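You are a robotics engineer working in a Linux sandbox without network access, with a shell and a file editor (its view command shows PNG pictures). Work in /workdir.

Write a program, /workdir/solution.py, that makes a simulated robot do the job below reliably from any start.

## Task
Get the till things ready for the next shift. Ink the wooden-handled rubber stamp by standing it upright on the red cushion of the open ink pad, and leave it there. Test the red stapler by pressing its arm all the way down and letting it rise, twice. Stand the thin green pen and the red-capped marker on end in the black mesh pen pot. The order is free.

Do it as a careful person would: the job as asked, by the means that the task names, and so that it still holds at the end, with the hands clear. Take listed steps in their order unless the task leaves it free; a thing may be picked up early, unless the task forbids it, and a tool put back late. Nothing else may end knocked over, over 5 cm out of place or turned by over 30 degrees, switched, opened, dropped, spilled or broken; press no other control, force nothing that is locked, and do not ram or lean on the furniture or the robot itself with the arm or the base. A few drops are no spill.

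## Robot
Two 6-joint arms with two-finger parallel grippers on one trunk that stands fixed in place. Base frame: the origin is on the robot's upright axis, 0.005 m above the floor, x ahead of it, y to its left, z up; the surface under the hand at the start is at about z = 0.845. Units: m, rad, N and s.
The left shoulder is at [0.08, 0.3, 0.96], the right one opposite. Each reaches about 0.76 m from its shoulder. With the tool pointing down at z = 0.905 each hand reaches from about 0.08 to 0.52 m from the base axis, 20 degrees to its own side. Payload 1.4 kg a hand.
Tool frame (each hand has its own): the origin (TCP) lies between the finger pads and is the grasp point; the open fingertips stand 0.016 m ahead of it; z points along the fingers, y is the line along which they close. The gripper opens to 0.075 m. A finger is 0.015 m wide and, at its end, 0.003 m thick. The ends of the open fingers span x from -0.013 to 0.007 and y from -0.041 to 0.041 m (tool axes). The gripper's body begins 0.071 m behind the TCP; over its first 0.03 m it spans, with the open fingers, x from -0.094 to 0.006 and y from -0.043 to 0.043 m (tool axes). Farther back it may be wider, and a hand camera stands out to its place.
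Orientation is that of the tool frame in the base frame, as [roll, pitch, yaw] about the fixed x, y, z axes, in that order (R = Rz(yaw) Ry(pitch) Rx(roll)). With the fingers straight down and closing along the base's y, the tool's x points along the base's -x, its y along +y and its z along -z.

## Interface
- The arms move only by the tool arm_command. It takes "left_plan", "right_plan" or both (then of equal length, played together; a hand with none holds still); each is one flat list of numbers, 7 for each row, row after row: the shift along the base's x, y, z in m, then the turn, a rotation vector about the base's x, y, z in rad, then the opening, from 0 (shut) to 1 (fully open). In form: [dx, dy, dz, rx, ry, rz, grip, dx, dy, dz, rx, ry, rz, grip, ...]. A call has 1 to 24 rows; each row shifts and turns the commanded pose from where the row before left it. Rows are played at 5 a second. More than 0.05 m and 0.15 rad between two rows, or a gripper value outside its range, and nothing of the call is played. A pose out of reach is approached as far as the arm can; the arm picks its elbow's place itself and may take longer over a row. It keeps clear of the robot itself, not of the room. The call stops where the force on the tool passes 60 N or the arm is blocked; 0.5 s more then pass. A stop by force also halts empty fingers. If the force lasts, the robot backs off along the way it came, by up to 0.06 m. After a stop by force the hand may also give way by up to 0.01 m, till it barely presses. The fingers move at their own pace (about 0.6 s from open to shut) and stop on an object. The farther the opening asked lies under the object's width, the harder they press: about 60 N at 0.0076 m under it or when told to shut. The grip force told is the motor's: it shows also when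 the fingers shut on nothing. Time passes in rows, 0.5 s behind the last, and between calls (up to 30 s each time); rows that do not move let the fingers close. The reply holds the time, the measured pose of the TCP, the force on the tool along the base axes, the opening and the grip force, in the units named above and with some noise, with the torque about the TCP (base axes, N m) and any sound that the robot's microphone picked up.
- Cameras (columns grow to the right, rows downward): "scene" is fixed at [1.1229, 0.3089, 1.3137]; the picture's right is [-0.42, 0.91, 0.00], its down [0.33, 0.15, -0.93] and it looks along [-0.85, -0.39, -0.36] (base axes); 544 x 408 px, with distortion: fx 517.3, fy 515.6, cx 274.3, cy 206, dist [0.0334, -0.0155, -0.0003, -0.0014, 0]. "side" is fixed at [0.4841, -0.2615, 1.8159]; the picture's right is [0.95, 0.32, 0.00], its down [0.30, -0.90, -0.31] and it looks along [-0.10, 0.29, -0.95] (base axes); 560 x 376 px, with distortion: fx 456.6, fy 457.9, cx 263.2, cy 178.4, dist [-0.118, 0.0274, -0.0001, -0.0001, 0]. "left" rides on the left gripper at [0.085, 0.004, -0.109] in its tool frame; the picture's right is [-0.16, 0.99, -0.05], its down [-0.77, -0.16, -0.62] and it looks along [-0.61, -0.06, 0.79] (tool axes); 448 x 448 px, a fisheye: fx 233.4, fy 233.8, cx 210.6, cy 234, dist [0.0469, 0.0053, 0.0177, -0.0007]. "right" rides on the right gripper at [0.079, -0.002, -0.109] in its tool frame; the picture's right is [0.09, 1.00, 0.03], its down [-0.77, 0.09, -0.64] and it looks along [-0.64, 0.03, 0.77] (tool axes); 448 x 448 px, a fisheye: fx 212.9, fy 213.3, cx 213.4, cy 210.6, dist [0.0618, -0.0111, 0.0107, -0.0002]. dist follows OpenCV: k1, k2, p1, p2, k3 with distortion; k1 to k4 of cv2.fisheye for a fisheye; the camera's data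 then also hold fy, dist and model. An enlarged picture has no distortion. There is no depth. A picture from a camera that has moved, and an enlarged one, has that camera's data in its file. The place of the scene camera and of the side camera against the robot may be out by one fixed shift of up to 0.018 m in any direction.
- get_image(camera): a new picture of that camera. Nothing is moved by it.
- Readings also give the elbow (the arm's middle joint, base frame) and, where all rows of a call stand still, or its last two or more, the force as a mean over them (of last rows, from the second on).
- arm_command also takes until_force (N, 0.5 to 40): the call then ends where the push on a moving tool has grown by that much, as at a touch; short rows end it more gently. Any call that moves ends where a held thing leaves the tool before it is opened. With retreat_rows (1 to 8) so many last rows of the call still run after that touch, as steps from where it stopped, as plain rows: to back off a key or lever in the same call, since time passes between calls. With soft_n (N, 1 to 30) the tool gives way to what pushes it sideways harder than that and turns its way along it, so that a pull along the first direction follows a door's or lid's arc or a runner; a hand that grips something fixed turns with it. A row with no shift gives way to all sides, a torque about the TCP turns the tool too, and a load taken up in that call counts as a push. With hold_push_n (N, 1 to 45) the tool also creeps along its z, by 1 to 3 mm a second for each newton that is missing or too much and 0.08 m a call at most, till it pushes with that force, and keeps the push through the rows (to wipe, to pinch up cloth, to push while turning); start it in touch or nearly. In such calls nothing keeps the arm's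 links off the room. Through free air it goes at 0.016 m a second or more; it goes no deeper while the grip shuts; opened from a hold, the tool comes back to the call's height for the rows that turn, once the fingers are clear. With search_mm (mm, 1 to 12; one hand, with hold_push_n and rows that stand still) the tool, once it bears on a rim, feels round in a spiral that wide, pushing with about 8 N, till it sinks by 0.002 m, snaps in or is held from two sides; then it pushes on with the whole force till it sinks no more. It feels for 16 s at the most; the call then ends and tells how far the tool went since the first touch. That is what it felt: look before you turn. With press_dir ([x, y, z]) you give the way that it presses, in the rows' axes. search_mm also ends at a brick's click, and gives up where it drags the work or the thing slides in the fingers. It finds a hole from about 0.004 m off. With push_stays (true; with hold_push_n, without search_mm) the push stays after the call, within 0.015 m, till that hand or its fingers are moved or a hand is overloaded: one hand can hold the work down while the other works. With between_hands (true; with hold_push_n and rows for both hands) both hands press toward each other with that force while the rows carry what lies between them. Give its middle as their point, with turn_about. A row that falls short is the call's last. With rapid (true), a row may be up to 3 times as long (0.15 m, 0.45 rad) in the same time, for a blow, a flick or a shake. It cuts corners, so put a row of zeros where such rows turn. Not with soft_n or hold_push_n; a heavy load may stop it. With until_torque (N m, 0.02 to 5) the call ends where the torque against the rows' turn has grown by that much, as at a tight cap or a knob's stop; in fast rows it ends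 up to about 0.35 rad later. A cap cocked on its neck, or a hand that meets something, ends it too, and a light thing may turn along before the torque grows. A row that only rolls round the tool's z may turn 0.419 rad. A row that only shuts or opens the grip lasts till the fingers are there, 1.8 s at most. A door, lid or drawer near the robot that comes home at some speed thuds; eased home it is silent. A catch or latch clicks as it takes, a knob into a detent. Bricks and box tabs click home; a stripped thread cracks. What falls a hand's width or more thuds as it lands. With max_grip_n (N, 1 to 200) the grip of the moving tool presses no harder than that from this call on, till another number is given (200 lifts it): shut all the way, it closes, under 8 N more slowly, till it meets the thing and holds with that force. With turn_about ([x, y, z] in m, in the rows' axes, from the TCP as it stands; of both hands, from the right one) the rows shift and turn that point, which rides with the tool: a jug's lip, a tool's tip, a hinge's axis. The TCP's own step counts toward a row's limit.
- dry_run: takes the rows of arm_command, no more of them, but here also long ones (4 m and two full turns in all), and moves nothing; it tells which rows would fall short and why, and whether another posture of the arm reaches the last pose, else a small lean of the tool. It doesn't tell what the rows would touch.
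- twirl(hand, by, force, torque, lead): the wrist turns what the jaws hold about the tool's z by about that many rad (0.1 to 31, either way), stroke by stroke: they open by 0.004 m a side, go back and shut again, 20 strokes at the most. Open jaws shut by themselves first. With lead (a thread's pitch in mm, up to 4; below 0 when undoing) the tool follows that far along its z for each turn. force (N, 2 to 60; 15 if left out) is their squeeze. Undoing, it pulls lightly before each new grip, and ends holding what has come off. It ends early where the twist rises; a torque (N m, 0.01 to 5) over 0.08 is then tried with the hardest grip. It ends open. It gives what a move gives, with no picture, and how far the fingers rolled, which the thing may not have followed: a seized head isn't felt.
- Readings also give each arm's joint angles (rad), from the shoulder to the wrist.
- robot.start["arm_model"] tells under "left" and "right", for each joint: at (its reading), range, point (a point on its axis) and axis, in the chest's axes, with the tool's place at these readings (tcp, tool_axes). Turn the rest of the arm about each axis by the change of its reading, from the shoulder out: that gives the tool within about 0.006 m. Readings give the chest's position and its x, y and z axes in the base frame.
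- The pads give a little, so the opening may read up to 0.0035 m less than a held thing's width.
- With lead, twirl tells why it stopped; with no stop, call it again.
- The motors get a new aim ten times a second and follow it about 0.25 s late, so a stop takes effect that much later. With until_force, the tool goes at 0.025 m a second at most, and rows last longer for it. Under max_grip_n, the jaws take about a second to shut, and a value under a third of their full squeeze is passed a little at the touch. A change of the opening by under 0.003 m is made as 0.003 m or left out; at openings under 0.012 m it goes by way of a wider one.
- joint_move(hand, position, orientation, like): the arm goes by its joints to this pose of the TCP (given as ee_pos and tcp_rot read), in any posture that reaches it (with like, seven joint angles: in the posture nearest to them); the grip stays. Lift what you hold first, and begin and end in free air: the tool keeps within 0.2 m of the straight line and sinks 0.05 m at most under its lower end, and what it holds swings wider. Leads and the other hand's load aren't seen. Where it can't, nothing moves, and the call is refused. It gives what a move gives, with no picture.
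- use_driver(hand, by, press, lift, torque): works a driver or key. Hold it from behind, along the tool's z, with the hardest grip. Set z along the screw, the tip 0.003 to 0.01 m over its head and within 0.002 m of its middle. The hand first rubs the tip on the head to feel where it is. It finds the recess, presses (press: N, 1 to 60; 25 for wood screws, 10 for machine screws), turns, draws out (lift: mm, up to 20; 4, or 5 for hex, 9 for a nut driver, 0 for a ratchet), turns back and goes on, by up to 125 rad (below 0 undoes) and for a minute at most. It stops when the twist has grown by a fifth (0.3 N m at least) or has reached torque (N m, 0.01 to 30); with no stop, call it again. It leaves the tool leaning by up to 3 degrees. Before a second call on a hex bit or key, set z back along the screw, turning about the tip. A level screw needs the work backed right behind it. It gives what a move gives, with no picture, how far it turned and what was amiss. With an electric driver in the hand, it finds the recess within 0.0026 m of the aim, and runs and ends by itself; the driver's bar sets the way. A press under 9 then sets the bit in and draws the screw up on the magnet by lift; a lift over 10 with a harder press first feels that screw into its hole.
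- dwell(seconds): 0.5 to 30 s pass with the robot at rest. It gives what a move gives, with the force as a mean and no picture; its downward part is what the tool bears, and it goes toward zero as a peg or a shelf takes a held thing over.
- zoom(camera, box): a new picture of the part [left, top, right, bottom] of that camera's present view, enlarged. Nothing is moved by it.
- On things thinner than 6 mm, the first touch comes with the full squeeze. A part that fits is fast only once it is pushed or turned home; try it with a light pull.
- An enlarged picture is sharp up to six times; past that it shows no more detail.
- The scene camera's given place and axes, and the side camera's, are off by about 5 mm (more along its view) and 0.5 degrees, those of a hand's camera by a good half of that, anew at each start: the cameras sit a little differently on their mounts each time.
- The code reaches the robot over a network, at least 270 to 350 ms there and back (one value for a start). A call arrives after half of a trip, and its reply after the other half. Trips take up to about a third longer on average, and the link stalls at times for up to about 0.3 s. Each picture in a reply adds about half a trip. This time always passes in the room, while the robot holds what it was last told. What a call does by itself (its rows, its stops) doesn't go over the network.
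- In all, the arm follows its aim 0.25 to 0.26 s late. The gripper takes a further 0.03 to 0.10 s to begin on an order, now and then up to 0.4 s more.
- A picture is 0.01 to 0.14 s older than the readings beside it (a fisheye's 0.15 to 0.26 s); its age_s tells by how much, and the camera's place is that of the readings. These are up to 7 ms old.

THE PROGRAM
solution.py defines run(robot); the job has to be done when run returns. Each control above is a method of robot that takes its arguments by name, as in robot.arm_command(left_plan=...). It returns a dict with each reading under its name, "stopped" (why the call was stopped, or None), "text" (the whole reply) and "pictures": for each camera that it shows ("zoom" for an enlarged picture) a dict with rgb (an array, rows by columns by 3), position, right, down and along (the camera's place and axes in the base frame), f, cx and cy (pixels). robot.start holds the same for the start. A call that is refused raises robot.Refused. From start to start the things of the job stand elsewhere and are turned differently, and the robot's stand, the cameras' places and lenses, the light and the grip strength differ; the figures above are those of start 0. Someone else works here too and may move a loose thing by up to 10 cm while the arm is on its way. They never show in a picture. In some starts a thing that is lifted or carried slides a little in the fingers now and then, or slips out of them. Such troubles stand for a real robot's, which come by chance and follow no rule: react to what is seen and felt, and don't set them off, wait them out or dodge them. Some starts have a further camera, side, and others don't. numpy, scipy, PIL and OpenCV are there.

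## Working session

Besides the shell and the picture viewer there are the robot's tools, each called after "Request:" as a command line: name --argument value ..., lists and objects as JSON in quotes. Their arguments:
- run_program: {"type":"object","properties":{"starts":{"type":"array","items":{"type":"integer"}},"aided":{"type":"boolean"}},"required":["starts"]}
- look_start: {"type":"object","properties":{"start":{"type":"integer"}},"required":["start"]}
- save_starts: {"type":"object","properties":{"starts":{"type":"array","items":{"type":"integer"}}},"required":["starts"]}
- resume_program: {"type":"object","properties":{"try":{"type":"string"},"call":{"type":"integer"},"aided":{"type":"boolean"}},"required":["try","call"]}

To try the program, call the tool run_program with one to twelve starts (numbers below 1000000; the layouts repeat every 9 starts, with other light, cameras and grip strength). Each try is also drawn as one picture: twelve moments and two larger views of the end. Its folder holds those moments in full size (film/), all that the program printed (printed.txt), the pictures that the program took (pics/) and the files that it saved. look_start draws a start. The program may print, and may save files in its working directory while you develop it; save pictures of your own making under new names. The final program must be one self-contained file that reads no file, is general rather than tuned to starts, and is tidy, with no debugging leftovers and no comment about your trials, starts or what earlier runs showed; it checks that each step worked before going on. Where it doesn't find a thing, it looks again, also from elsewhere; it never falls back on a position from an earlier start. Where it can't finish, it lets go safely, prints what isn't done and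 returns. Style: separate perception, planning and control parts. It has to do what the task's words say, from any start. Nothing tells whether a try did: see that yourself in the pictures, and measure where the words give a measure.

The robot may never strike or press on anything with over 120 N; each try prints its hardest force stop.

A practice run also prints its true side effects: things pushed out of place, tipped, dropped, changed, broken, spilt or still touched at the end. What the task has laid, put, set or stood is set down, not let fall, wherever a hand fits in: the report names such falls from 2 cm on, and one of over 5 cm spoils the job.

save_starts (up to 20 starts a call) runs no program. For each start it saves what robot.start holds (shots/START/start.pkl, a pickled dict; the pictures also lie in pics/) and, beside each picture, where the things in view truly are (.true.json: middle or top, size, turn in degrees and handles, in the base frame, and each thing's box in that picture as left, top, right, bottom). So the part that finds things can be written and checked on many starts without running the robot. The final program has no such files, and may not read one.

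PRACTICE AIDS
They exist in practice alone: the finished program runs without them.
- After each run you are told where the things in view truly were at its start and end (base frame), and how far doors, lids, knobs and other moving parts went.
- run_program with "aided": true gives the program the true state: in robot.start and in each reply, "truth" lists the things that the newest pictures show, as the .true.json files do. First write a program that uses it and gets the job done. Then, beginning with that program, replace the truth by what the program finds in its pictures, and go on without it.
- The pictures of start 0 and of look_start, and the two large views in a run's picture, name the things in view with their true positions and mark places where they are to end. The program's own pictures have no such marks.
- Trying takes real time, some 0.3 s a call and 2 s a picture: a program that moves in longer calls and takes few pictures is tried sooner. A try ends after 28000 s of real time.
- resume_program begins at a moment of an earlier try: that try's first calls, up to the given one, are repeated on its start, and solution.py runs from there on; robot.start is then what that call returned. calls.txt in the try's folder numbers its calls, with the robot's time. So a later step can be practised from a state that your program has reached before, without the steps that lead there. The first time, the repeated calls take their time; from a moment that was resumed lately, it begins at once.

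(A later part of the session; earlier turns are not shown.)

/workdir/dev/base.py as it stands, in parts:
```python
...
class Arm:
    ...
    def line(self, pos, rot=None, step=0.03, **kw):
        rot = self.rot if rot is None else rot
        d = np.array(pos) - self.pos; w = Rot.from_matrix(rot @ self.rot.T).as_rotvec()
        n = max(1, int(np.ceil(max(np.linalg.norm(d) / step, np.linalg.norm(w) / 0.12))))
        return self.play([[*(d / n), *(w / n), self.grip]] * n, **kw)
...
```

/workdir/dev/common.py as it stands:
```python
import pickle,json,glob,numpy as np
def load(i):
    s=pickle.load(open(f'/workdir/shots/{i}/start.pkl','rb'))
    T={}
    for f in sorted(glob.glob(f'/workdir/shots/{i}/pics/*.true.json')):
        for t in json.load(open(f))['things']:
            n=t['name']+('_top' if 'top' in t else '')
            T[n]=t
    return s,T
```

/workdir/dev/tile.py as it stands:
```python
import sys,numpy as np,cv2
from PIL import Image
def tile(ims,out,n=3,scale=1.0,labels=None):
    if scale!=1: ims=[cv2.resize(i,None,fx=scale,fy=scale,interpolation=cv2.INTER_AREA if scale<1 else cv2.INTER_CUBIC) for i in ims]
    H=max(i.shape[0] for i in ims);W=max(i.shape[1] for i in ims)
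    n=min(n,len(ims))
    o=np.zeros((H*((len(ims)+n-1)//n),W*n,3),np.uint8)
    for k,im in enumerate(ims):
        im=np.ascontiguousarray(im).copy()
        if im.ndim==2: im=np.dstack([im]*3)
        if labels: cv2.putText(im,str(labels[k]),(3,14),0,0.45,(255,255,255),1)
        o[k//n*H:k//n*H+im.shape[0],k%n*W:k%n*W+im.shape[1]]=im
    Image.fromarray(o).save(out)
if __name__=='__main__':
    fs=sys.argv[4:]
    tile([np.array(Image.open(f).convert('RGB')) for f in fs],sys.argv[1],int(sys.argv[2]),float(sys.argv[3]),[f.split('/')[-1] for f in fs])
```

View /workdir/dev/v/a.png

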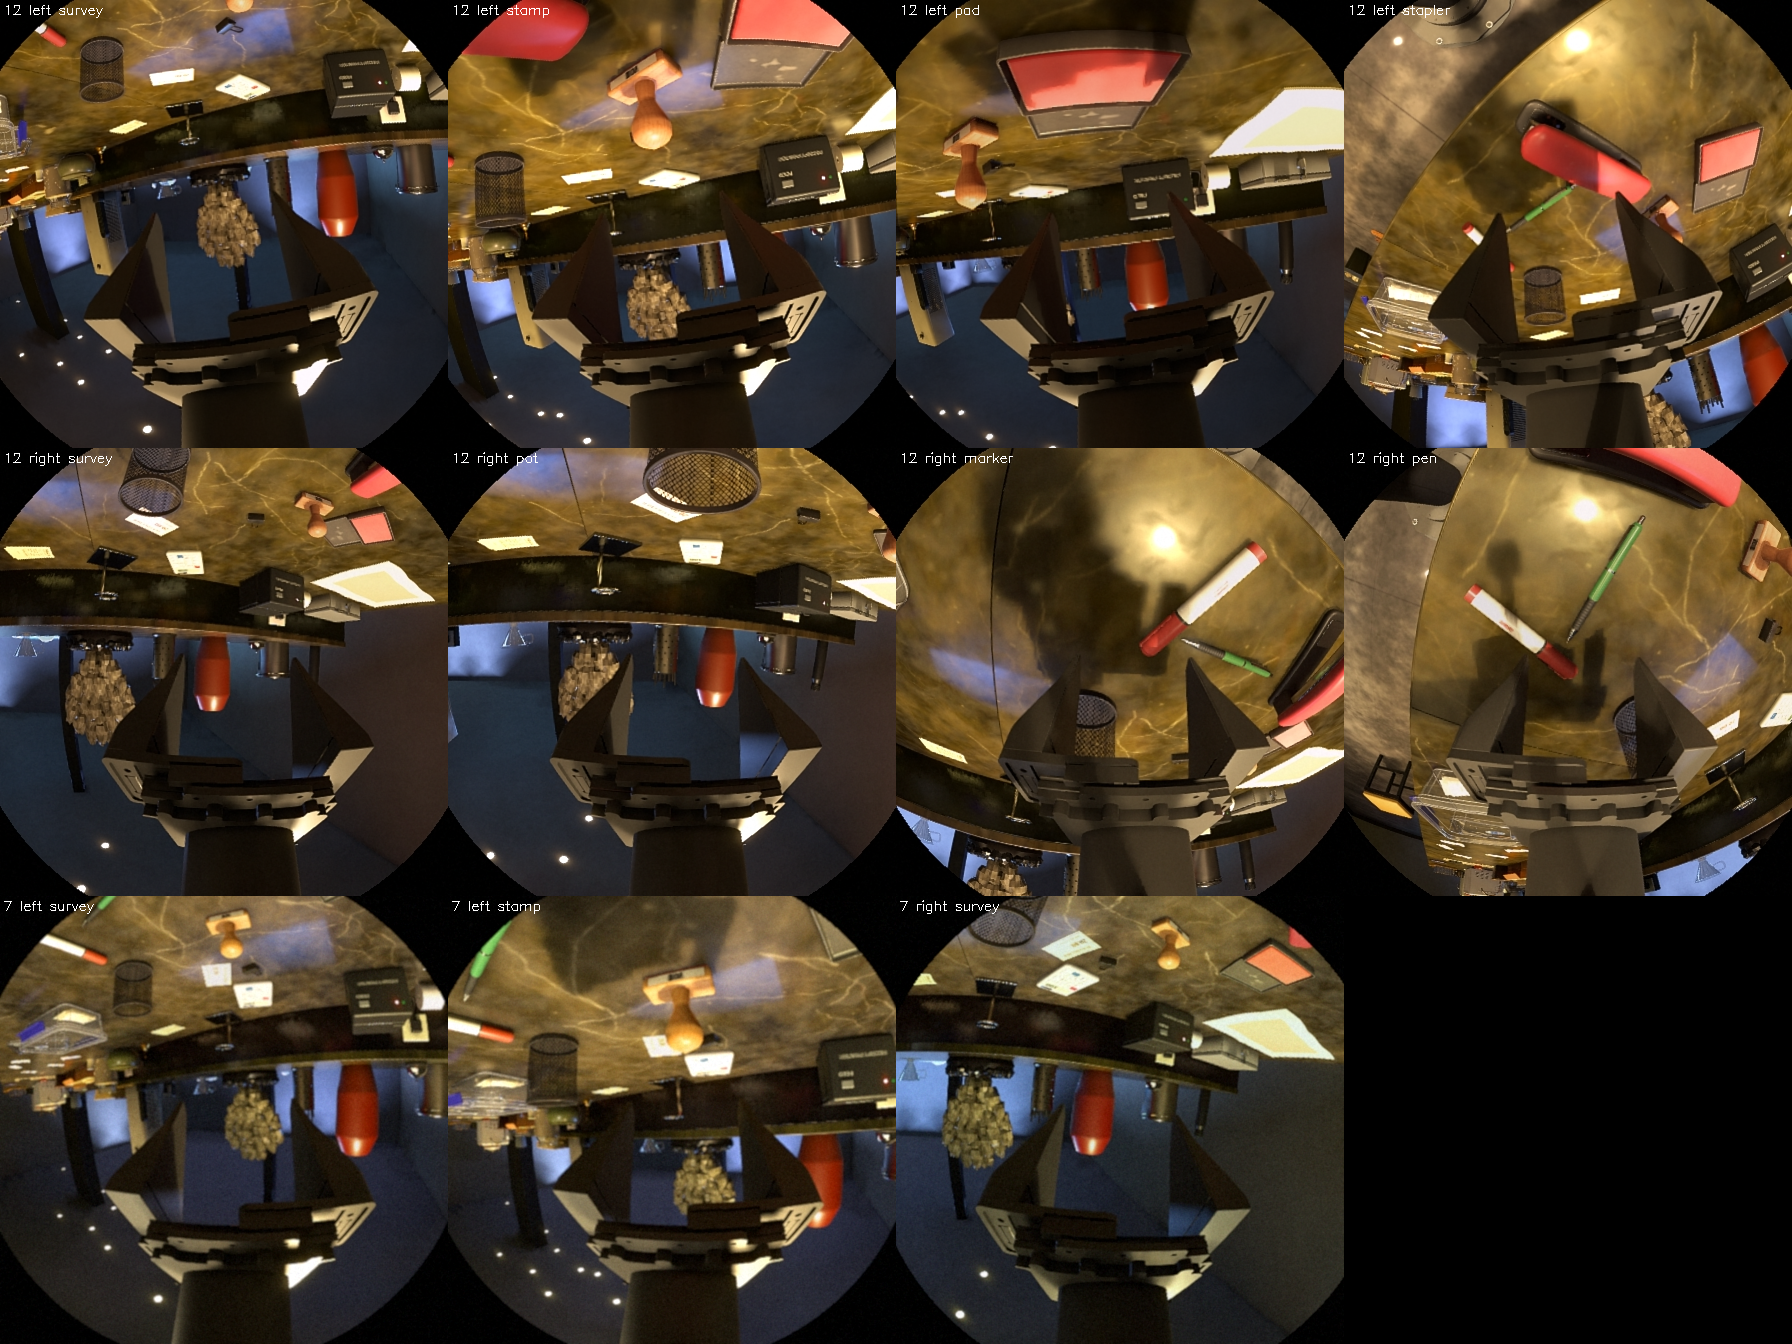

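```bash
cd /workdir; cat > src/a_head.py <<'E'
"""Gets the till things ready: inks the stamp, tests the stapler, stands pen and marker in the pot.

Perception fits outline models of the things to the pictures and keeps one joint estimate of the
things, the counter and the errors of the cameras and arms.  Planning searches grasps, placements and
paths against an arm model.  Control plays them and feels for contact.  The job ties these together
and checks each step.
"""
import itertools
from dataclasses import dataclass, field, replace

import cv2
import numpy as np
from scipy.spatial.transform import Rotation as Rot

UP = np.array([0.0, 0.0, 1.0])
FLAT = np.array([1.0, 1.0, 0.0])
DEG = np.pi / 180
SIDES = ("left", "right")


def unit(v):
    v = np.asarray(v, float)
    return v / np.maximum(np.linalg.norm(v, axis=-1, keepdims=True), 1e-12)


def turn(vector):
    return Rot.from_rotvec(vector).as_matrix()


def turn_between(first, second):
    """Rotation vector, in base axes, that takes orientation `first` to `second`."""
    return Rot.from_matrix(second @ first.T).as_rotvec()


def ramp(x, zero, one):
    return np.clip((x - zero) / (one - zero), 0.0, 1.0)


def wrap(angle, period=2 * np.pi):
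    return (angle + period / 2) % period - period / 2

E
cat > src/b_shapes.py <<'E'

# ======================================================================================================
# Perception: what the things look like
# ======================================================================================================

def lathe(profile, axis):
    """Points of a solid of revolution; `profile` holds (place along the axis, radius) in mm."""
    angle = np.linspace(0, 2 * np.pi, 36, endpoint=False)
    rings = [np.stack([np.full(36, place), radius * np.cos(angle), radius * np.sin(angle)], 1)
             for place, radius in profile]
    return np.roll(np.concatenate(rings), axis, axis=1) / 1000


def rounded(half_a, half_b, radius):
    """Points round a rectangle with rounded corners."""
    angle = np.linspace(0, np.pi / 2, 5)
    arc = np.stack([half_a - radius + radius * np.cos(angle), half_b - radius + radius * np.sin(angle)], 1)
    return np.concatenate([arc * sign for sign in itertools.product((1, -1), repeat=2)])


def slab(length, width, corner, levels):
    """Points of a level block; `levels` holds (height, inset), all in mm."""
    return np.concatenate([np.insert(rounded(length / 2 - inset, width / 2 - inset, corner), 2, z, axis=1)
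                           for z, inset in levels]) / 1000


def beam(sections):
    """Points of a bar along x; `sections` holds (x, half width, bottom, top, edge radius) in mm."""
    return np.concatenate([np.insert(rounded(half, (top - low) / 2, edge) + [0, (top + low) / 2], 0, x, axis=1)
                           for x, half, low, top, edge in sections]) / 1000


@dataclass(frozen=True, eq=False)
class Shape:
    """A kind of thing at its usual size.  Its x axis runs lengthwise, its z axis up."""
    parts: tuple            # (colour, points of a convex piece)
    bulk: tuple             # boxes to keep clear of: (middle, half sizes, corner radius)
    period: float           # turn about z after which it looks the same (0: round)
    size_spread: float      # by how much the size may differ
    rest: float = 0.0       # height of the origin over what it rests on
    see_through: bool = False

    @property
    def points(self):
        return np.concatenate([points for _, points in self.parts])

    @property
    def middle(self):
        return (self.points.min(0) + self.points.max(0)) / 2

    @property
    def radius(self):
        return np.linalg.norm(self.points - self.middle, axis=1).max()

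E
cat > dev/shapes0.py <<'E'
def mk(name,p):
    if name=='stamp':
        return Shape((("wood",slab(62,32,p[0],[(p[1],1.5),(p[1]+2,0),(p[2]-2,0),(p[2],2)])),
          ("wood",lathe([(p[2],p[3]),(p[4],p[5])],2)),("wood",lathe([(p[4],p[5]),(p[4]+9,p[6])],2)),
          ("wood",lathe([(p[4]+9,p[6]),(56,p[7]),(62,p[8]),(68,p[9]),(73,p[10]),(76.5,p[11]),(78,0.5)],2))),(),np.pi,0.02)
    if name=='pad':
        return Shape((("red",slab(p[0],p[1],1.5,[(14,0)])),),(),np.pi,0.02)
    if name=='pen':
        return Shape((("grey",lathe([(-70.5,2.2),(p[0],2.4)],0)),("green",lathe([(p[0],3.5),(p[0]+3,p[2]),(p[1],p[2])],0)),("black",lathe([(p[1],p[3]),(p[4],p[5]),(70.5,0.6)],0))),(),2*np.pi,0.05,0.005)
    if name=='marker':
        return Shape((("red",lathe([(-67,p[2]-1),(-65.5,p[2]),(p[0],p[2])],0)),("white",lathe([(p[0],p[3]),(p[1],p[3])],0)),("red",lathe([(p[1]+2,p[4]),(63,p[5]),(67,p[5]-1.5)],0))),(),2*np.pi,0.05,0.009)
    if name=='pot':
        return Shape((("black",lathe([(0,p[0]),(p[1],p[0])],2)),("black",lathe([(p[2],p[3]),(97,p[3])],2)),("mesh",lathe([(0,p[4]),(97,p[4])],2))),(),0,0.05,see_through=True)
    if name=='stapler':
        xs=[p[0],p[0]+4,-55,-30,0,30,p[1]-4,p[1]]
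        S=[(x,p[2+i],p[10+i],p[18+i],min(p[26],(p[18+i]-p[10+i])/2)) for i,x in enumerate(xs)]
        return Shape((("red",beam(S[:4])),("red",beam(S[3:5])),("red",beam(S[4:]))),(),2*np.pi,0.07)
P0={'stamp':[3,4,18,9.5,32,7.5,9.5,14,15,14,11,6],'pad':[98,60],'pen':[-63,19,4.8,4.8,55,4],'marker':[-58,20,8.3,8.3,9,8.5],'pot':[39,8,92,39.5,38.5],
 'stapler':[-70,70, 12,15,17,18,18,17.5,16,13, 44,42,40,37,33,28,21,23, 53,57,60,59,54,46,35,31, 6]}
NAME={'stamp':'rubber stamp','pad':'ink pad_top','pen':'pen','marker':'marker pen','pot':'pen pot','stapler':'stapler'}
def true_pose(T,name):
    t=T[NAME[name]]; z0=T['pen pot']['foot_top_z'][0]
    c=np.array(t.get('centre',t.get('top')),float); R=turn([0,0,t['yaw']*DEG])
    s={'pen':t['size'][0]/0.141,'marker':t['size'][0]/0.134,'pot':T['pen']['size'][0]/0.141,'stapler':t['size'][0]/0.152}.get(name,1.0)
    c[2]=z0+{'pen':0.005,'marker':0.009}.get(name,0)*s
    return c,R,s
E
cat > src/c_view.py <<'E'

# ======================================================================================================
# Perception: pictures
# ======================================================================================================

class View:
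    """One picture with its lens and the best known pose of its camera."""

    def __init__(self, camera, picture):
        self.camera, self.lens = camera, picture
        self.told = (np.array(picture["position"], float),
                     Rot.from_matrix(np.stack([picture[k] for k in ("right", "down", "along")], 1)).as_matrix())
        self.pos, self.rot = self.told
        self.levels = [np.asarray(picture["rgb"], np.float32) / 255]
        self.levels += [cv2.GaussianBlur(self.levels[0], (0, 0), 0.42 * 1.5 ** k) for k in range(1, 7)]
        self.height, self.width = self.levels[0].shape[:2]
        self.clear = np.ones((self.height, self.width), np.float32)
        if picture.get("model") == "fisheye":
            row, column = np.indices(self.clear.shape)
            self.clear[np.hypot(column - picture["cx"], row - picture["cy"]) > 0.55 * self.width] = 0

    def pixels(self, rays):
        """Pixel places of directions given in the camera's axes."""
        lens = self.lens
        x, y, z = np.moveaxis(rays, -1, 0)
        k = lens.get("dist")
        if lens.get("model") == "fisheye":
            off = np.maximum(np.hypot(x, y), 1e-9)
            angle = np.minimum(np.arctan2(off, z), 1.6)
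            gain = angle * np.polyval([*k[3::-1], 1], angle ** 2) / off
            x, y = x * gain, y * gain
        else:
            x, y = np.clip([x, y] / np.maximum(z, 1e-3), -3, 3)
            if k is not None:
                r2 = np.minimum(x * x + y * y, 1.0)
                gain = np.polyval([k[4], k[1], k[0], 1], r2)
                x, y = (x * gain + 2 * k[2] * x * y + k[3] * (r2 + 2 * x * x),
                        y * gain + k[2] * (r2 + 2 * y * y) + 2 * k[3] * x * y)
        return np.stack([lens["cx"] + lens["f"] * x, lens["cy"] + lens.get("fy", lens["f"]) * y], -1)

    def project(self, points):
        return self.pixels((np.asarray(points) - self.pos) @ self.rot)

    def shows(self, points):
        column, row = np.moveaxis(np.rint(self.project(points)).astype(int), -1, 0)
        inside = (column >= 0) & (column < self.width) & (row >= 0) & (row < self.height)
        return inside & (self.clear[row.clip(0, self.height - 1), column.clip(0, self.width - 1)] > 0)

    def grain(self, point):
        """Size of one pixel at a point, in m."""
        return np.linalg.norm(point - self.pos) / self.lens["f"]


class Patch:
    """A square, undistorted cut-out of a view, aimed at a point and `grain` metres to the pixel there."""

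    DIRECTIONS = 16

    def __init__(self, view, aim, radius, grain):
        self.view, self.grain = view, grain
        self.half = int(np.ceil(radius / grain))
        ahead = (aim - view.pos) @ view.rot
        self.focal = np.linalg.norm(ahead) / grain
        across = unit(np.cross([0, 1, 0], ahead))
        self.frame = np.stack([across, np.cross(unit(ahead), across), unit(ahead)], 1)
        row, column = np.indices((2 * self.half + 1,) * 2)
        source = view.pixels(self.rays(np.stack([column, row], -1))).astype(np.float32)
        level = int(np.clip(np.rint(np.log(grain / view.grain(aim)) / np.log(1.5)), 0, len(view.levels) - 1))
        self.rgb = cv2.remap(view.levels[level], source, None, cv2.INTER_LINEAR, borderMode=cv2.BORDER_REPLICATE)
        self.clear = cv2.remap(view.clear, source, None, cv2.INTER_NEAREST)
        self.lab = cv2.cvtColor(self.rgb, cv2.COLOR_RGB2Lab)
        self.cache = {}

    def rays(self, pixels):
        """Directions, in the camera's axes, of patch pixels."""
        flat = (pixels - self.half) / self.focal
        return np.concatenate([flat, np.ones_like(flat[..., :1])], -1) @ self.frame.T

    def project(self, points):
        local = (points - self.view.pos) @ self.view.rot @ self.frame
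        return self.half + self.focal * local[..., :2] / np.maximum(local[..., 2:], 0.01)

    def outline(self, thing, spacing):
        """Evenly spaced samples of the visible outline: body points, pixels, outward normals, colours."""
        hulls = []
        for colour, body in thing.shape.parts:
            world = thing.place(body)
            pixels = self.project(world).astype(np.float32)
            order = cv2.convexHull(pixels, returnPoints=False)[:, 0]
            order = np.append(order, order[0])
            sides = np.diff(pixels[order], axis=0)
            hulls.append((colour, body[order], pixels[order], unit(sides[:, ::-1] * [1, -1]),
                          np.linalg.norm(sides, axis=1), world.mean(0)))
        found = []
        for index, (colour, body, corners, normals, lengths, middle) in enumerate(hulls):
            run = np.append(0, np.cumsum(lengths))
            count = max(int(run[-1] * self.grain / spacing), 4)
            at = (np.arange(count) + 0.5) * run[-1] / count
            side = np.searchsorted(run, at).clip(1, len(lengths)) - 1
            share = ((at - run[side]) / np.maximum(lengths[side], 1e-9))[:, None]
            points = body[side] + share * (body[side + 1] - body[side])
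            pixels, keep = self.project(thing.place(points)), np.ones(count, bool)
            for other, (colour2, _, corners2, normals2, _, middle2) in enumerate(hulls):
                in_front = (middle2 - middle) @ ((middle + middle2) / 2 - self.view.pos) < 0
                if other != index and not thing.shape.see_through and (colour2 == colour or in_front):
                    outside = (pixels @ normals2.T - (corners2[:-1] * normals2).sum(1)).max(1)
                    keep &= outside > 0.0003 / self.grain
            found.append((points[keep], pixels[keep], normals[side][keep], np.full(keep.sum(), colour)))
        return [np.concatenate(column) for column in zip(*found)]

E
cat > /tmp/fit.py <<'E'
import sys,pickle; sys.path[:0]=['/workdir/dev']
from tile import tile
for f in ['src/a_head.py','src/b_shapes.py','dev/shapes0.py','src/c_view.py']: exec(open(f).read())
from scipy.optimize import least_squares
np.set_printoptions(precision=1,suppress=True,linewidth=200)
@dataclass
class Th:
    shape:object;pos:object;rot:object;size:float
    def place(s,b): return s.pos+s.size*b@s.rot.T
data={n:[] for n in NAME}; inv={v.replace('_top',''):k for k,v in NAME.items()}
T,log=pickle.load(open('runs/004_start11/log.pkl','rb'))
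for n,cam,pic in log[:12]: data[inv[n]].append((T,View(cam,pic)))
for st in [3,4,7,12]:
    S,log=pickle.load(open(f'runs/005_start{st}/log.pkl','rb'))
    for l in log[:8]:
        for n in NAME:
            v=View(l['cam'],l['pic']); th=Th(mk(n,P0[n]),*true_pose(l['T'],n))
            if (l['cam']=='side' or inv[l['tag']]==n) and v.shows(th.place(th.shape.points)).all(): data[n].append((l['T'],v))
ims=[]
for n in sys.argv[1:]:
    p=np.array(P0[n],float); items=[]
    for T,v in data[n]:
        th=Th(mk(n,p),*true_pose(T,n)); pa=Patch(v,th.place(th.shape.middle),th.shape.radius*th.size+0.02,0.0004)
        lab=cv2.GaussianBlur(pa.lab,(0,0),1.5); gx=cv2.Sobel(lab,-1,1,0)/8; gy=cv2.Sobel(lab,-1,0,1)/8
        b,px,nr,_=pa.outline(th,0.002); best=(-1,)
        for dx in range(-44,45,2):
            for dy in range(-44,45,2):
                q=np.rint(px+[dx,dy]).astype(int).clip(0,2*pa.half); g=np.linalg.norm(gx[q[:,1],q[:,0]]*nr[:,:1]+gy[q[:,1],q[:,0]]*nr[:,1:],axis=1)
                best=max(best,(np.minimum(g,5).mean(),dx,dy))
        items.append([th,pa,np.array([*best[1:],0,0],float)])
    for it in range(14):
        A=[];B=[];K=len(p)
        for j,(th,pa,sh) in enumerate(items):
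            th.shape=mk(n,p); t2=replace(th,rot=turn([0,0,sh[2]*DEG])@th.rot,size=th.size*(1+sh[3]/100)); b,px,nr,_=pa.outline(t2,0.0015); px=px+sh[:2]
            w=12 if it<5 else 5; s=np.arange(-w-2,w+2.1,0.5); tg=nr[:,::-1]*[1,-1]
            prof=np.mean([cv2.remap(pa.lab,(px[:,None]+nr[:,None]*s[:,None]+tg[:,None]*o).astype(np.float32),None,cv2.INTER_LINEAR) for o in (-4,-2,0,2,4)],0)
            W={'stapler':[.1,1,.3],'pad':[.1,1,.3],'pot':[1,1,1]}.get(n,[.6,1,1])
            g=np.linalg.norm((prof[:,4:]-prof[:,:-4])*W,axis=-1); k=g.argmax(1); off=s[2:-2][k]
            J=np.zeros((len(px),K+4*len(items)))
            def shift(t3):
                b3,p3,n3,_=pa.outline(t3,0.0004); p3=p3+sh[:2]; d=np.linalg.norm(px[:,None]-p3,axis=-1)+5*(1-nr@n3.T); i=d.argmin(1); return np.clip(((p3[i]-px)*n3[i]).sum(1),-3,3)
            for k2 in range(K):
                q=p.copy(); q[k2]+=0.5; J[:,k2]=shift(replace(t2,shape=mk(n,q)))/0.5
            J[:,K+4*j:K+4*j+2]=nr; J[:,K+4*j+2]=shift(replace(t2,rot=turn([0,0,.3*DEG])@t2.rot))/.3; J[:,K+4*j+3]=shift(replace(t2,size=t2.size*1.005))/.5
            wt=1/(1+(off/(w/3))**2); A.append(J*wt[:,None]);B.append(off*wt)
        pr=np.array([0.7]*K+[0.01,0.01,10,10]*len(items)); cur=np.concatenate([p-P0[n]]+[i[2] for i in items])
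        d=np.linalg.lstsq(np.vstack(A+[np.diag(pr)]),np.concatenate(B+[-pr*cur]),rcond=None)[0]
        p+=d[:K]
        for j,i in enumerate(items): i[2]+=d[K+4*j:K+4*j+4]
    print(n,len(items),p,'rms',np.sqrt(np.mean(np.concatenate(B)**2))*0.4); print(np.array([i[2] for i in items]).T*[[.4],[.4],[1],[1]])
    for th,pa,sh in items[:1]+items[3:6]:
        th.shape=mk(n,p); t2=replace(th,rot=turn([0,0,sh[2]*DEG])@th.rot,size=th.size*(1+sh[3]/100)); im=(pa.rgb**0.7*255).astype(np.uint8)
        for q in pa.outline(t2,0.002)[1]+sh[:2]: cv2.circle(im,tuple(np.rint(q).astype(int)),1,(0,255,255),-1)
        ims.append(cv2.resize(im,(310,310),interpolation=cv2.INTER_AREA))
tile(ims,'dev/v/a.png',6)
E
time python3 /tmp/fit.py stamp pad pen marker pot stapler
```

```text
stamp 12 [ 5.6 -1.3 16.   9.7 34.2  6.8  9.9 15.3 15.2 12.6 10.1  4. ] rms 0.21188779436617114
[[ -0.5   4.9  -0.7   5.8  -4.7   4.3   4.3  -4.7  -5.   -5.    8.   -5. ]
 [-12.2   7.1 -12.9 -10.   -4.6  -3.6  -3.6  10.2  -2.7  -2.7  -7.4 -10.8]
 [ -0.   -0.   -0.   -0.1  -0.    0.1   0.    0.   -0.   -0.    0.   -0. ]
 [ -0.2   0.2  -0.1  -0.    0.1  -0.1  -0.1   0.3  -0.1  -0.1   0.2  -0.1]]
pad 10 [100.   62.4] rms 0.2019299560147367
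[[ -2.1   3.   -3.9   2.5  -3.5   3.2  -2.   -4.2  10.1  -6.1]
 [-10.6  11.5 -12.8  -7.4  -3.9  -0.3  11.5   0.4  -6.1  -7.1]
 [  0.1   0.2  -0.   -0.2  -0.2  -0.2  -0.   -0.1   0.2  -0.1]
 [ -0.5   0.7  -0.3   0.3  -0.3   0.2   0.   -0.3   0.3  -0.1]]
pen 11 [-61.6  19.3   4.7   4.7  51.7   4.2] rms 0.20477940350920096
[[ -1.8   6.8  15.3   3.   -3.4   4.1  -5.6  -3.6  -3.7   6.7  -3.6]
 [-10.9  10.    2.6  -6.   -5.3  -1.4  13.7  -1.9  -1.7  -5.9  -7.6]
 [  0.1  -0.1   0.1   0.    0.1  -0.    0.    0.    0.    0.    0.1]
 [ -0.    0.1  -0.   -0.   -0.1  -0.    0.   -0.   -0.1   0.    0. ]]
marker 10 [-58.7  18.8   8.4   8.4   9.1   9.5] rms 0.1921467317608902
[[ -0.2   8.1  -0.    2.4  -3.8   4.2  -3.4  -4.3   9.6  -4.8]
 [-10.1  12.7  -9.   -7.6  -6.5   0.4  12.3  -0.2  -7.9  -7.4]
 [ -0.3  -0.2  -0.2  -0.    0.2  -0.   -0.3  -0.2  -0.   -0.2]
 [  0.    0.1  -0.1  -0.1  -0.2   0.1   0.2   0.1   0.    0.1]]
pot 8 [39.5  9.4 96.9 39.7 39.2] rms 0.23990760549708656
[[  0.1   8.5   1.9   1.1  -6.3  -4.2   6.5  -3.9]
 [-11.3   9.4 -10.2  -5.7  11.6  -0.9  -6.9  -6.5]
 [  0.    0.   -0.    0.   -0.    0.    0.    0. ]
 [  0.2   0.3  -0.9  -0.1   0.5  -0.1   0.7  -0.1]]
stapler 11 [-73.4  69.6   7.2  15.4  17.8  18.6  18.5  18.3  17.1  10.3  42.   42.8  38.7  36.7  33.6  28.5  22.1  23.6  51.6  52.2  54.4  54.9  52.2  47.1  38.9  35.1   8.3] rms 0.1994096096869139
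[[ -6.    5.6  -2.3   6.   -1.9   4.1  -3.8  -7.4   9.   -3.7  -3.7]
 [-14.3   6.8 -15.   -8.6  -7.9  -5.5   2.2  -1.  -12.7 -11.9 -12. ]
 [ -0.2   0.1  -0.1   0.3  -0.3  -0.    0.    0.4   0.4   0.2   0.1]
 [ -0.1   0.3  -0.1  -0.   -0.1  -0.1  -0.    0.1   0.1  -0.   -0. ]]
real	1m35.613s
user	2m1.740s
sys	0m4.581s
```

View /workdir/dev/v/a.png

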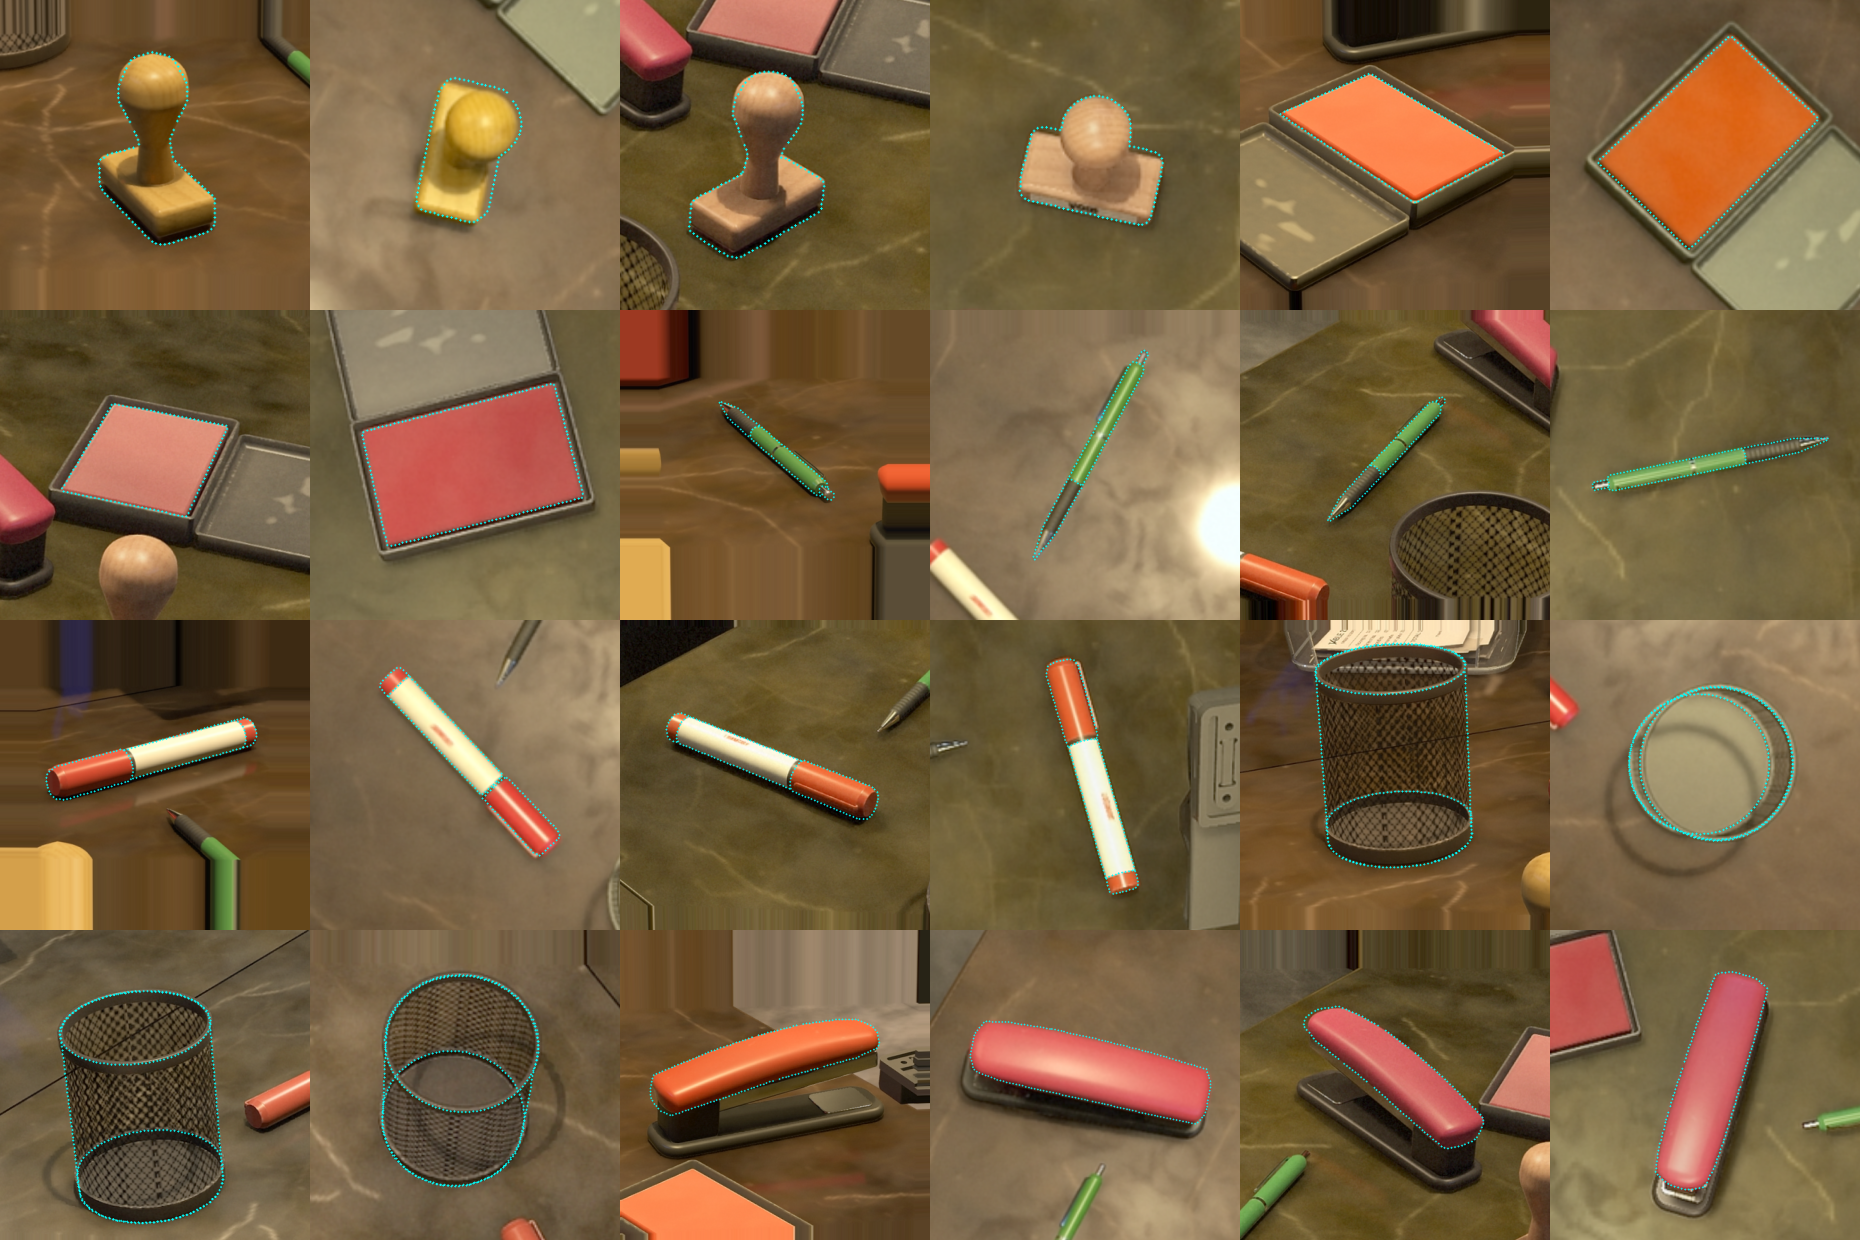

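Request:
save_starts --starts '[40,41,42,43,44,45,46,47,48,49,50,51,52,53,54,55,56,57,58,59]'

```text
shots/40: start.pkl, pics/000_scene.true.json, pics/000_right.true.json, pics/000_left.true.json, pics/000_side.true.json
shots/41: start.pkl, pics/000_scene.true.json, pics/000_right.true.json, pics/000_left.true.json, pics/000_side.true.json
shots/42: start.pkl, pics/000_scene.true.json, pics/000_right.true.json, pics/000_left.true.json, pics/000_side.true.json
shots/43: start.pkl, pics/000_scene.true.json, pics/000_right.true.json, pics/000_left.true.json, pics/000_side.true.json
shots/44: start.pkl, pics/000_scene.true.json, pics/000_right.true.json, pics/000_left.true.json, pics/000_side.true.json
shots/45: start.pkl, pics/000_scene.true.json, pics/000_right.true.json, pics/000_left.true.json, pics/000_side.true.json
shots/46: start.pkl, pics/000_scene.true.json, pics/000_right.true.json, pics/000_left.true.json, pics/000_side.true.json
shots/47: start.pkl, pics/000_scene.true.json, pics/000_right.true.json, pics/000_left.true.json, pics/000_side.true.json
shots/48: start.pkl, pics/000_scene.true.json, pics/000_right.true.json, pics/000_left.true.json, pics/000_side.true.json
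shots/49: start.pkl, pics/000_scene.true.json, pics/000_right.true.json, pics/000_left.true.json, pics/000_side.true.json
shots/50: start.pkl, pics/000_scene.true.json, pics/000_right.true.json, pics/000_left.true.json, pics/000_side.true.json
shots/51: start.pkl, pics/000_scene.true.json, pics/000_right.true.json, pics/000_left.true.json, pics/000_side.true.json
shots/52: start.pkl, pics/000_scene.true.json, pics/000_right.true.json, pics/000_left.true.json, pics/000_side.true.json
shots/53: start.pkl, pics/000_scene.true.json, pics/000_right.true.json, pics/000_left.true.json, pics/000_side.true.json
shots/54: start.pkl, pics/000_scene.true.json, pics/000_right.true.json, pics/000_left.true.json, pics/000_side.true.json
shots/55: start.pkl, pics/000_scene.true.json, pics/000_right.true.json, pics/000_left.true.json, pics/000_side.true.json
shots/56: start.pkl, pics/000_scene.true.json, pics/000_right.true.json, pics/000_left.true.json, pics/000_side.true.json
shots/57: start.pkl, pics/000_scene.true.json, pics/000_right.true.json, pics/000_left.true.json, pics/000_side.true.json
shots/58: start.pkl, pics/000_scene.true.json, pics/000_right.true.json, pics/000_left.true.json, pics/000_side.true.json
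shots/59: start.pkl, pics/000_scene.true.json, pics/000_right.true.json, pics/000_left.true.json, pics/000_side.true.json
```

Request:
save_starts --starts '[60,61,62,63,64,65,66,67,68,69,70,71,72,73,74,75,76,77,78,79]'

```text
shots/60: start.pkl, pics/000_scene.true.json, pics/000_right.true.json, pics/000_left.true.json, pics/000_side.true.json
shots/61: start.pkl, pics/000_scene.true.json, pics/000_right.true.json, pics/000_left.true.json, pics/000_side.true.json
shots/62: start.pkl, pics/000_scene.true.json, pics/000_right.true.json, pics/000_left.true.json, pics/000_side.true.json
shots/63: start.pkl, pics/000_scene.true.json, pics/000_right.true.json, pics/000_left.true.json, pics/000_side.true.json
shots/64: start.pkl, pics/000_scene.true.json, pics/000_right.true.json, pics/000_left.true.json, pics/000_side.true.json
shots/65: start.pkl, pics/000_scene.true.json, pics/000_right.true.json, pics/000_left.true.json, pics/000_side.true.json
shots/66: start.pkl, pics/000_scene.true.json, pics/000_right.true.json, pics/000_left.true.json, pics/000_side.true.json
shots/67: start.pkl, pics/000_scene.true.json, pics/000_right.true.json, pics/000_left.true.json, pics/000_side.true.json
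shots/68: start.pkl, pics/000_scene.true.json, pics/000_right.true.json, pics/000_left.true.json, pics/000_side.true.json
shots/69: start.pkl, pics/000_scene.true.json, pics/000_right.true.json, pics/000_left.true.json, pics/000_side.true.json
shots/70: start.pkl, pics/000_scene.true.json, pics/000_right.true.json, pics/000_left.true.json, pics/000_side.true.json
shots/71: start.pkl, pics/000_scene.true.json, pics/000_right.true.json, pics/000_left.true.json, pics/000_side.true.json
shots/72: start.pkl, pics/000_scene.true.json, pics/000_right.true.json, pics/000_left.true.json, pics/000_side.true.json
shots/73: start.pkl, pics/000_scene.true.json, pics/000_right.true.json, pics/000_left.true.json, pics/000_side.true.json
shots/74: start.pkl, pics/000_scene.true.json, pics/000_right.true.json, pics/000_left.true.json, pics/000_side.true.json
shots/75: start.pkl, pics/000_scene.true.json, pics/000_right.true.json, pics/000_left.true.json, pics/000_side.true.json
shots/76: start.pkl, pics/000_scene.true.json, pics/000_right.true.json, pics/000_left.true.json, pics/000_side.true.json
shots/77: start.pkl, pics/000_scene.true.json, pics/000_right.true.json, pics/000_left.true.json, pics/000_side.true.json
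shots/78: start.pkl, pics/000_scene.true.json, pics/000_right.true.json, pics/000_left.true.json, pics/000_side.true.json
shots/79: start.pkl, pics/000_scene.true.json, pics/000_right.true.json, pics/000_left.true.json, pics/000_side.true.json
```

```bash
cd /workdir; cat >> src/b_shapes.py <<'E'

STAPLER_ARM = [(-73, 8, 43.5, 53, 4.5), (-69.5, 15.4, 44, 53.7, 4.8), (-55, 17.8, 40.2, 56, 7.8),
               (-30, 18.6, 38.2, 56.4, 8.3), (0, 18.5, 35, 53.7, 8.3), (30, 18.3, 30, 48.6, 8.3),
               (65.5, 17.1, 23.6, 40.4, 8.3), (69.5, 10.3, 25, 36.6, 5.7)]

SHAPES = {
    "stamp": Shape(
        parts=(("wood", slab(62, 32, 4.5, [(3.5, 1), (5, 0), (15, 0), (17, 2)])),
               ("wood", lathe([(17, 9.7), (34, 6.8)], 2)),
               ("wood", lathe([(34, 6.8), (43, 9.9)], 2)),
               ("wood", lathe([(43, 9.9), (56, 15), (62, 15.2), (68, 13.2), (73, 9.8), (76.5, 4), (78, 0.5)], 2))),
        bulk=(((0, 0, 0.009), (0.031, 0.016, 0.009), 0.003), ((0, 0, 0.039), (0.015, 0.015, 0.039), 0.015)),
        period=np.pi, size_spread=0.02),
    "pad": Shape(
        parts=(("red", slab(100, 62.2, 1.5, [(14, 0)])),),
        bulk=(((0, 0, 0.008), (0.055, 0.036, 0.008), 0.003), ((0, 0, 0.005), (0.055, 0.108, 0.005), 0.003)),
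        period=np.pi, size_spread=0.02),
    "stapler": Shape(
        parts=(("red", beam(STAPLER_ARM[:4])), ("red", beam(STAPLER_ARM[3:5])), ("red", beam(STAPLER_ARM[4:]))),
        bulk=(((-0.03, 0, 0.028), (0.046, 0.019, 0.028), 0.01), ((0.03, 0, 0.024), (0.046, 0.019, 0.024), 0.01)),
        period=2 * np.pi, size_spread=0.06),
    "marker": Shape(
        parts=(("red", lathe([(-67, 7.4), (-65.5, 8.4), (-58.7, 8.4)], 0)),
               ("white", lathe([(-58.7, 8.4), (18.8, 8.4)], 0)),
               ("red", lathe([(20.8, 9.1), (63, 9.1), (67, 7.8)], 0))),
        bulk=(((0, 0, 0), (0.067, 0.01, 0.009), 0.002),),
        period=2 * np.pi, size_spread=0.04, rest=0.009),
    "pen": Shape(
        parts=(("plain", lathe([(-70.5, 2.2), (-61.6, 2.4)], 0)),
               ("green", lathe([(-61.6, 3.5), (-58.6, 4.7), (19.3, 4.7)], 0)),
               ("plain", lathe([(19.3, 4.7), (52, 4.2), (70.5, 0.6)], 0))),
        bulk=(((0, 0, 0), (0.0705, 0.006, 0.005), 0.002),),
        period=2 * np.pi, size_spread=0.04, rest=0.005),
    "pot": Shape(
        parts=(("black", lathe([(0, 39.5), (9.4, 39.5)], 2)),
               ("black", lathe([(96, 39.6), (97, 39.6)], 2)),
               ("black", lathe([(0, 39.2), (97, 39.2)], 2))),
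        bulk=(((0, 0, 0.0485), (0.04, 0.04, 0.0485), 0.04),),
        period=0.0, size_spread=0.04, see_through=True),
}


@dataclass(eq=False)
class Thing:
    """A thing with its pose in the base frame."""
    name: str
    pos: np.ndarray
    rot: np.ndarray
    size: float = 1.0

    @property
    def shape(self):
        return SHAPES[self.name]

    @property
    def middle(self):
        return self.place(self.shape.middle)

    @property
    def yaw(self):
        return np.arctan2(self.rot[1, 0], self.rot[0, 0])

    def place(self, body_points):
        return self.pos + self.size * np.asarray(body_points) @ self.rot.T

E
sed -i 's/^import itertools$/import itertools/; s/^from dataclasses import dataclass, field, replace/from dataclasses import dataclass, replace\nfrom functools import cached_property/' src/a_head.py
python3 - <<'E'
s=open('/workdir/src/b_shapes.py').read()
a,b=s.split('STAPLER_ARM = ',1)
open('/workdir/src/b_shapes.py','w').write(a.replace('@property','@cached_property')+'STAPLER_ARM = '+b)
E
cat > dev/lib.py <<'E'
import sys,pickle,glob,os,time
os.environ['OMP_NUM_THREADS']='1'; os.environ['OPENBLAS_NUM_THREADS']='1'
from tile import tile
from common import load
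for f in sorted(glob.glob('/workdir/src/?_*.py')): exec(compile(open(f).read(),f,'exec'))
cv2.setNumThreads(1)
np.set_printoptions(precision=3,suppress=True,linewidth=200)
NAME={'stamp':'rubber stamp','pad':'ink pad_top','pen':'pen','marker':'marker pen','pot':'pen pot','stapler':'stapler'}
def true_thing(T,name):
    t=T[NAME[name]]; z0=T['pen pot']['foot_top_z'][0]
    c=np.array(t.get('centre',t.get('top')),float); R=turn([0,0,t['yaw']*DEG])
    s={'pen':t['size'][0]/0.141,'marker':t['size'][0]/0.134,'pot':T['pen']['size'][0]/0.141,'stapler':t['size'][0]/0.152}.get(name,1.0)
    c[2]=z0+SHAPES[name].rest*s
    return Thing(name,c,R,s)
def draw(view,th,size=220,col=(0,255,255),extra=None):
    r=th.shape.radius*th.size+0.02
    pa=Patch(view,th.middle,r,2*r/size); im=np.ascontiguousarray((pa.rgb**0.8*255*(0.5+0.5*pa.clear[...,None])).astype(np.uint8))
    for t,c in [(th,col)]+([(extra,(255,0,255))] if extra else []):
        for q in pa.outline(t,0.004)[1]: cv2.circle(im,tuple(np.rint(q).astype(int).tolist()),1,c,-1)
    return im[:size,:size]
E
cat > /tmp/col.py <<'E'
import sys; sys.path[:0]=['/workdir/dev']
from lib import *
from collections import defaultdict
out=defaultdict(list)
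def do(v,T,tag,rng):
    for n in NAME:
        th=true_thing(T,n)
        if not v.shows(th.place(th.shape.points)).all() or v.grain(th.middle)>0.0025: continue
        if v.camera in SIDES and v.project(th.place(th.shape.points))[:,1].max()>205: continue
        pa=Patch(v,th.middle,th.shape.radius*th.size+0.03,0.001)
        lab=cv2.GaussianBlur(pa.lab,(0,0),1.2); gx=cv2.Sobel(lab,-1,1,0)/8; gy=cv2.Sobel(lab,-1,0,1)/8
        b,px,nr,c=pa.outline(th,0.003)
        sh=np.array(list(itertools.product(range(-rng,rng+1),repeat=2)))
        q=np.rint(px+sh[:,None]).astype(int).clip(0,2*pa.half); g=np.linalg.norm(gx[q[...,1],q[...,0]]*nr[:,:1]+gy[q[...,1],q[...,0]]*nr[:,1:],axis=-1)
        s=sh[np.minimum(g,8).mean(1).argmax()]
        bg=np.median(pa.lab[pa.clear>0],0)
        qi=np.rint(px+s-nr*3).astype(int).clip(0,2*pa.half); qo=np.rint(px+s+nr*4).astype(int).clip(0,2*pa.half)
        for col in set(c):
            out[n,str(col)].append((tag,v.camera,pa.lab[qi[c==col,1],qi[c==col,0]],pa.lab[qo[c==col,1],qo[c==col,0]],bg))
for i in range(80):
    s,T=load(i)
    for cam in ['scene','side']:
        if cam in s['pictures']: do(View(cam,s['pictures'][cam]),T,i,18)
        else: print('no',cam,i)
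for st in [3,4,7,12]:
    S,log=pickle.load(open(f'runs/005_start{st}/log.pkl','rb'))
    for l in log[8:]: do(View(l['cam'],l['pic']),l['T'],st,26)
pickle.dump(dict(out),open('/tmp/col.pkl','wb'))
ims=[];labs=[]
for k,L in out.items():
    if k[1]=='plain': continue
    for mode in (0,1):
        im=np.full((300,300,3),90,np.uint8)
        for g in range(-60,101,20):
            cv2.line(im,(g*2+120,0),(g*2+120,299),(255,255,255) if g==0 else (120,120,120)); cv2.line(im,(0,200-g*2),(299,200-g*2),(255,255,255) if g==0 else (120,120,120))
        for tag,cam,I,O,bg in L:
            for m in [np.median(I,0)]+[I[np.argsort(I[:,0])[len(I)//5]]]:
                rgb=cv2.cvtColor(m[None,None].astype(np.float32),cv2.COLOR_Lab2RGB)[0,0]*255
                x,y=(m[1],m[2]) if mode==0 else (m[1]-bg[1],m[0]-bg[0])
                cv2.circle(im,(int(120+2*x),int(200-2*y)),2,rgb.tolist(),-1)
            if mode==0: cv2.circle(im,(int(120+2*bg[1]),int(200-2*bg[2])),0,(0,255,255),-1)
        ims.append(im); labs.append(f'{k[0]} {k[1]} '+('a,b' if mode==0 else 'da,dL'))
tile(ims,'dev/v/a.png',6,1,labs)
E
time python3 /tmp/col.py
```

```text
real	0m22.575s
user	0m18.762s
sys	0m2.006s
```

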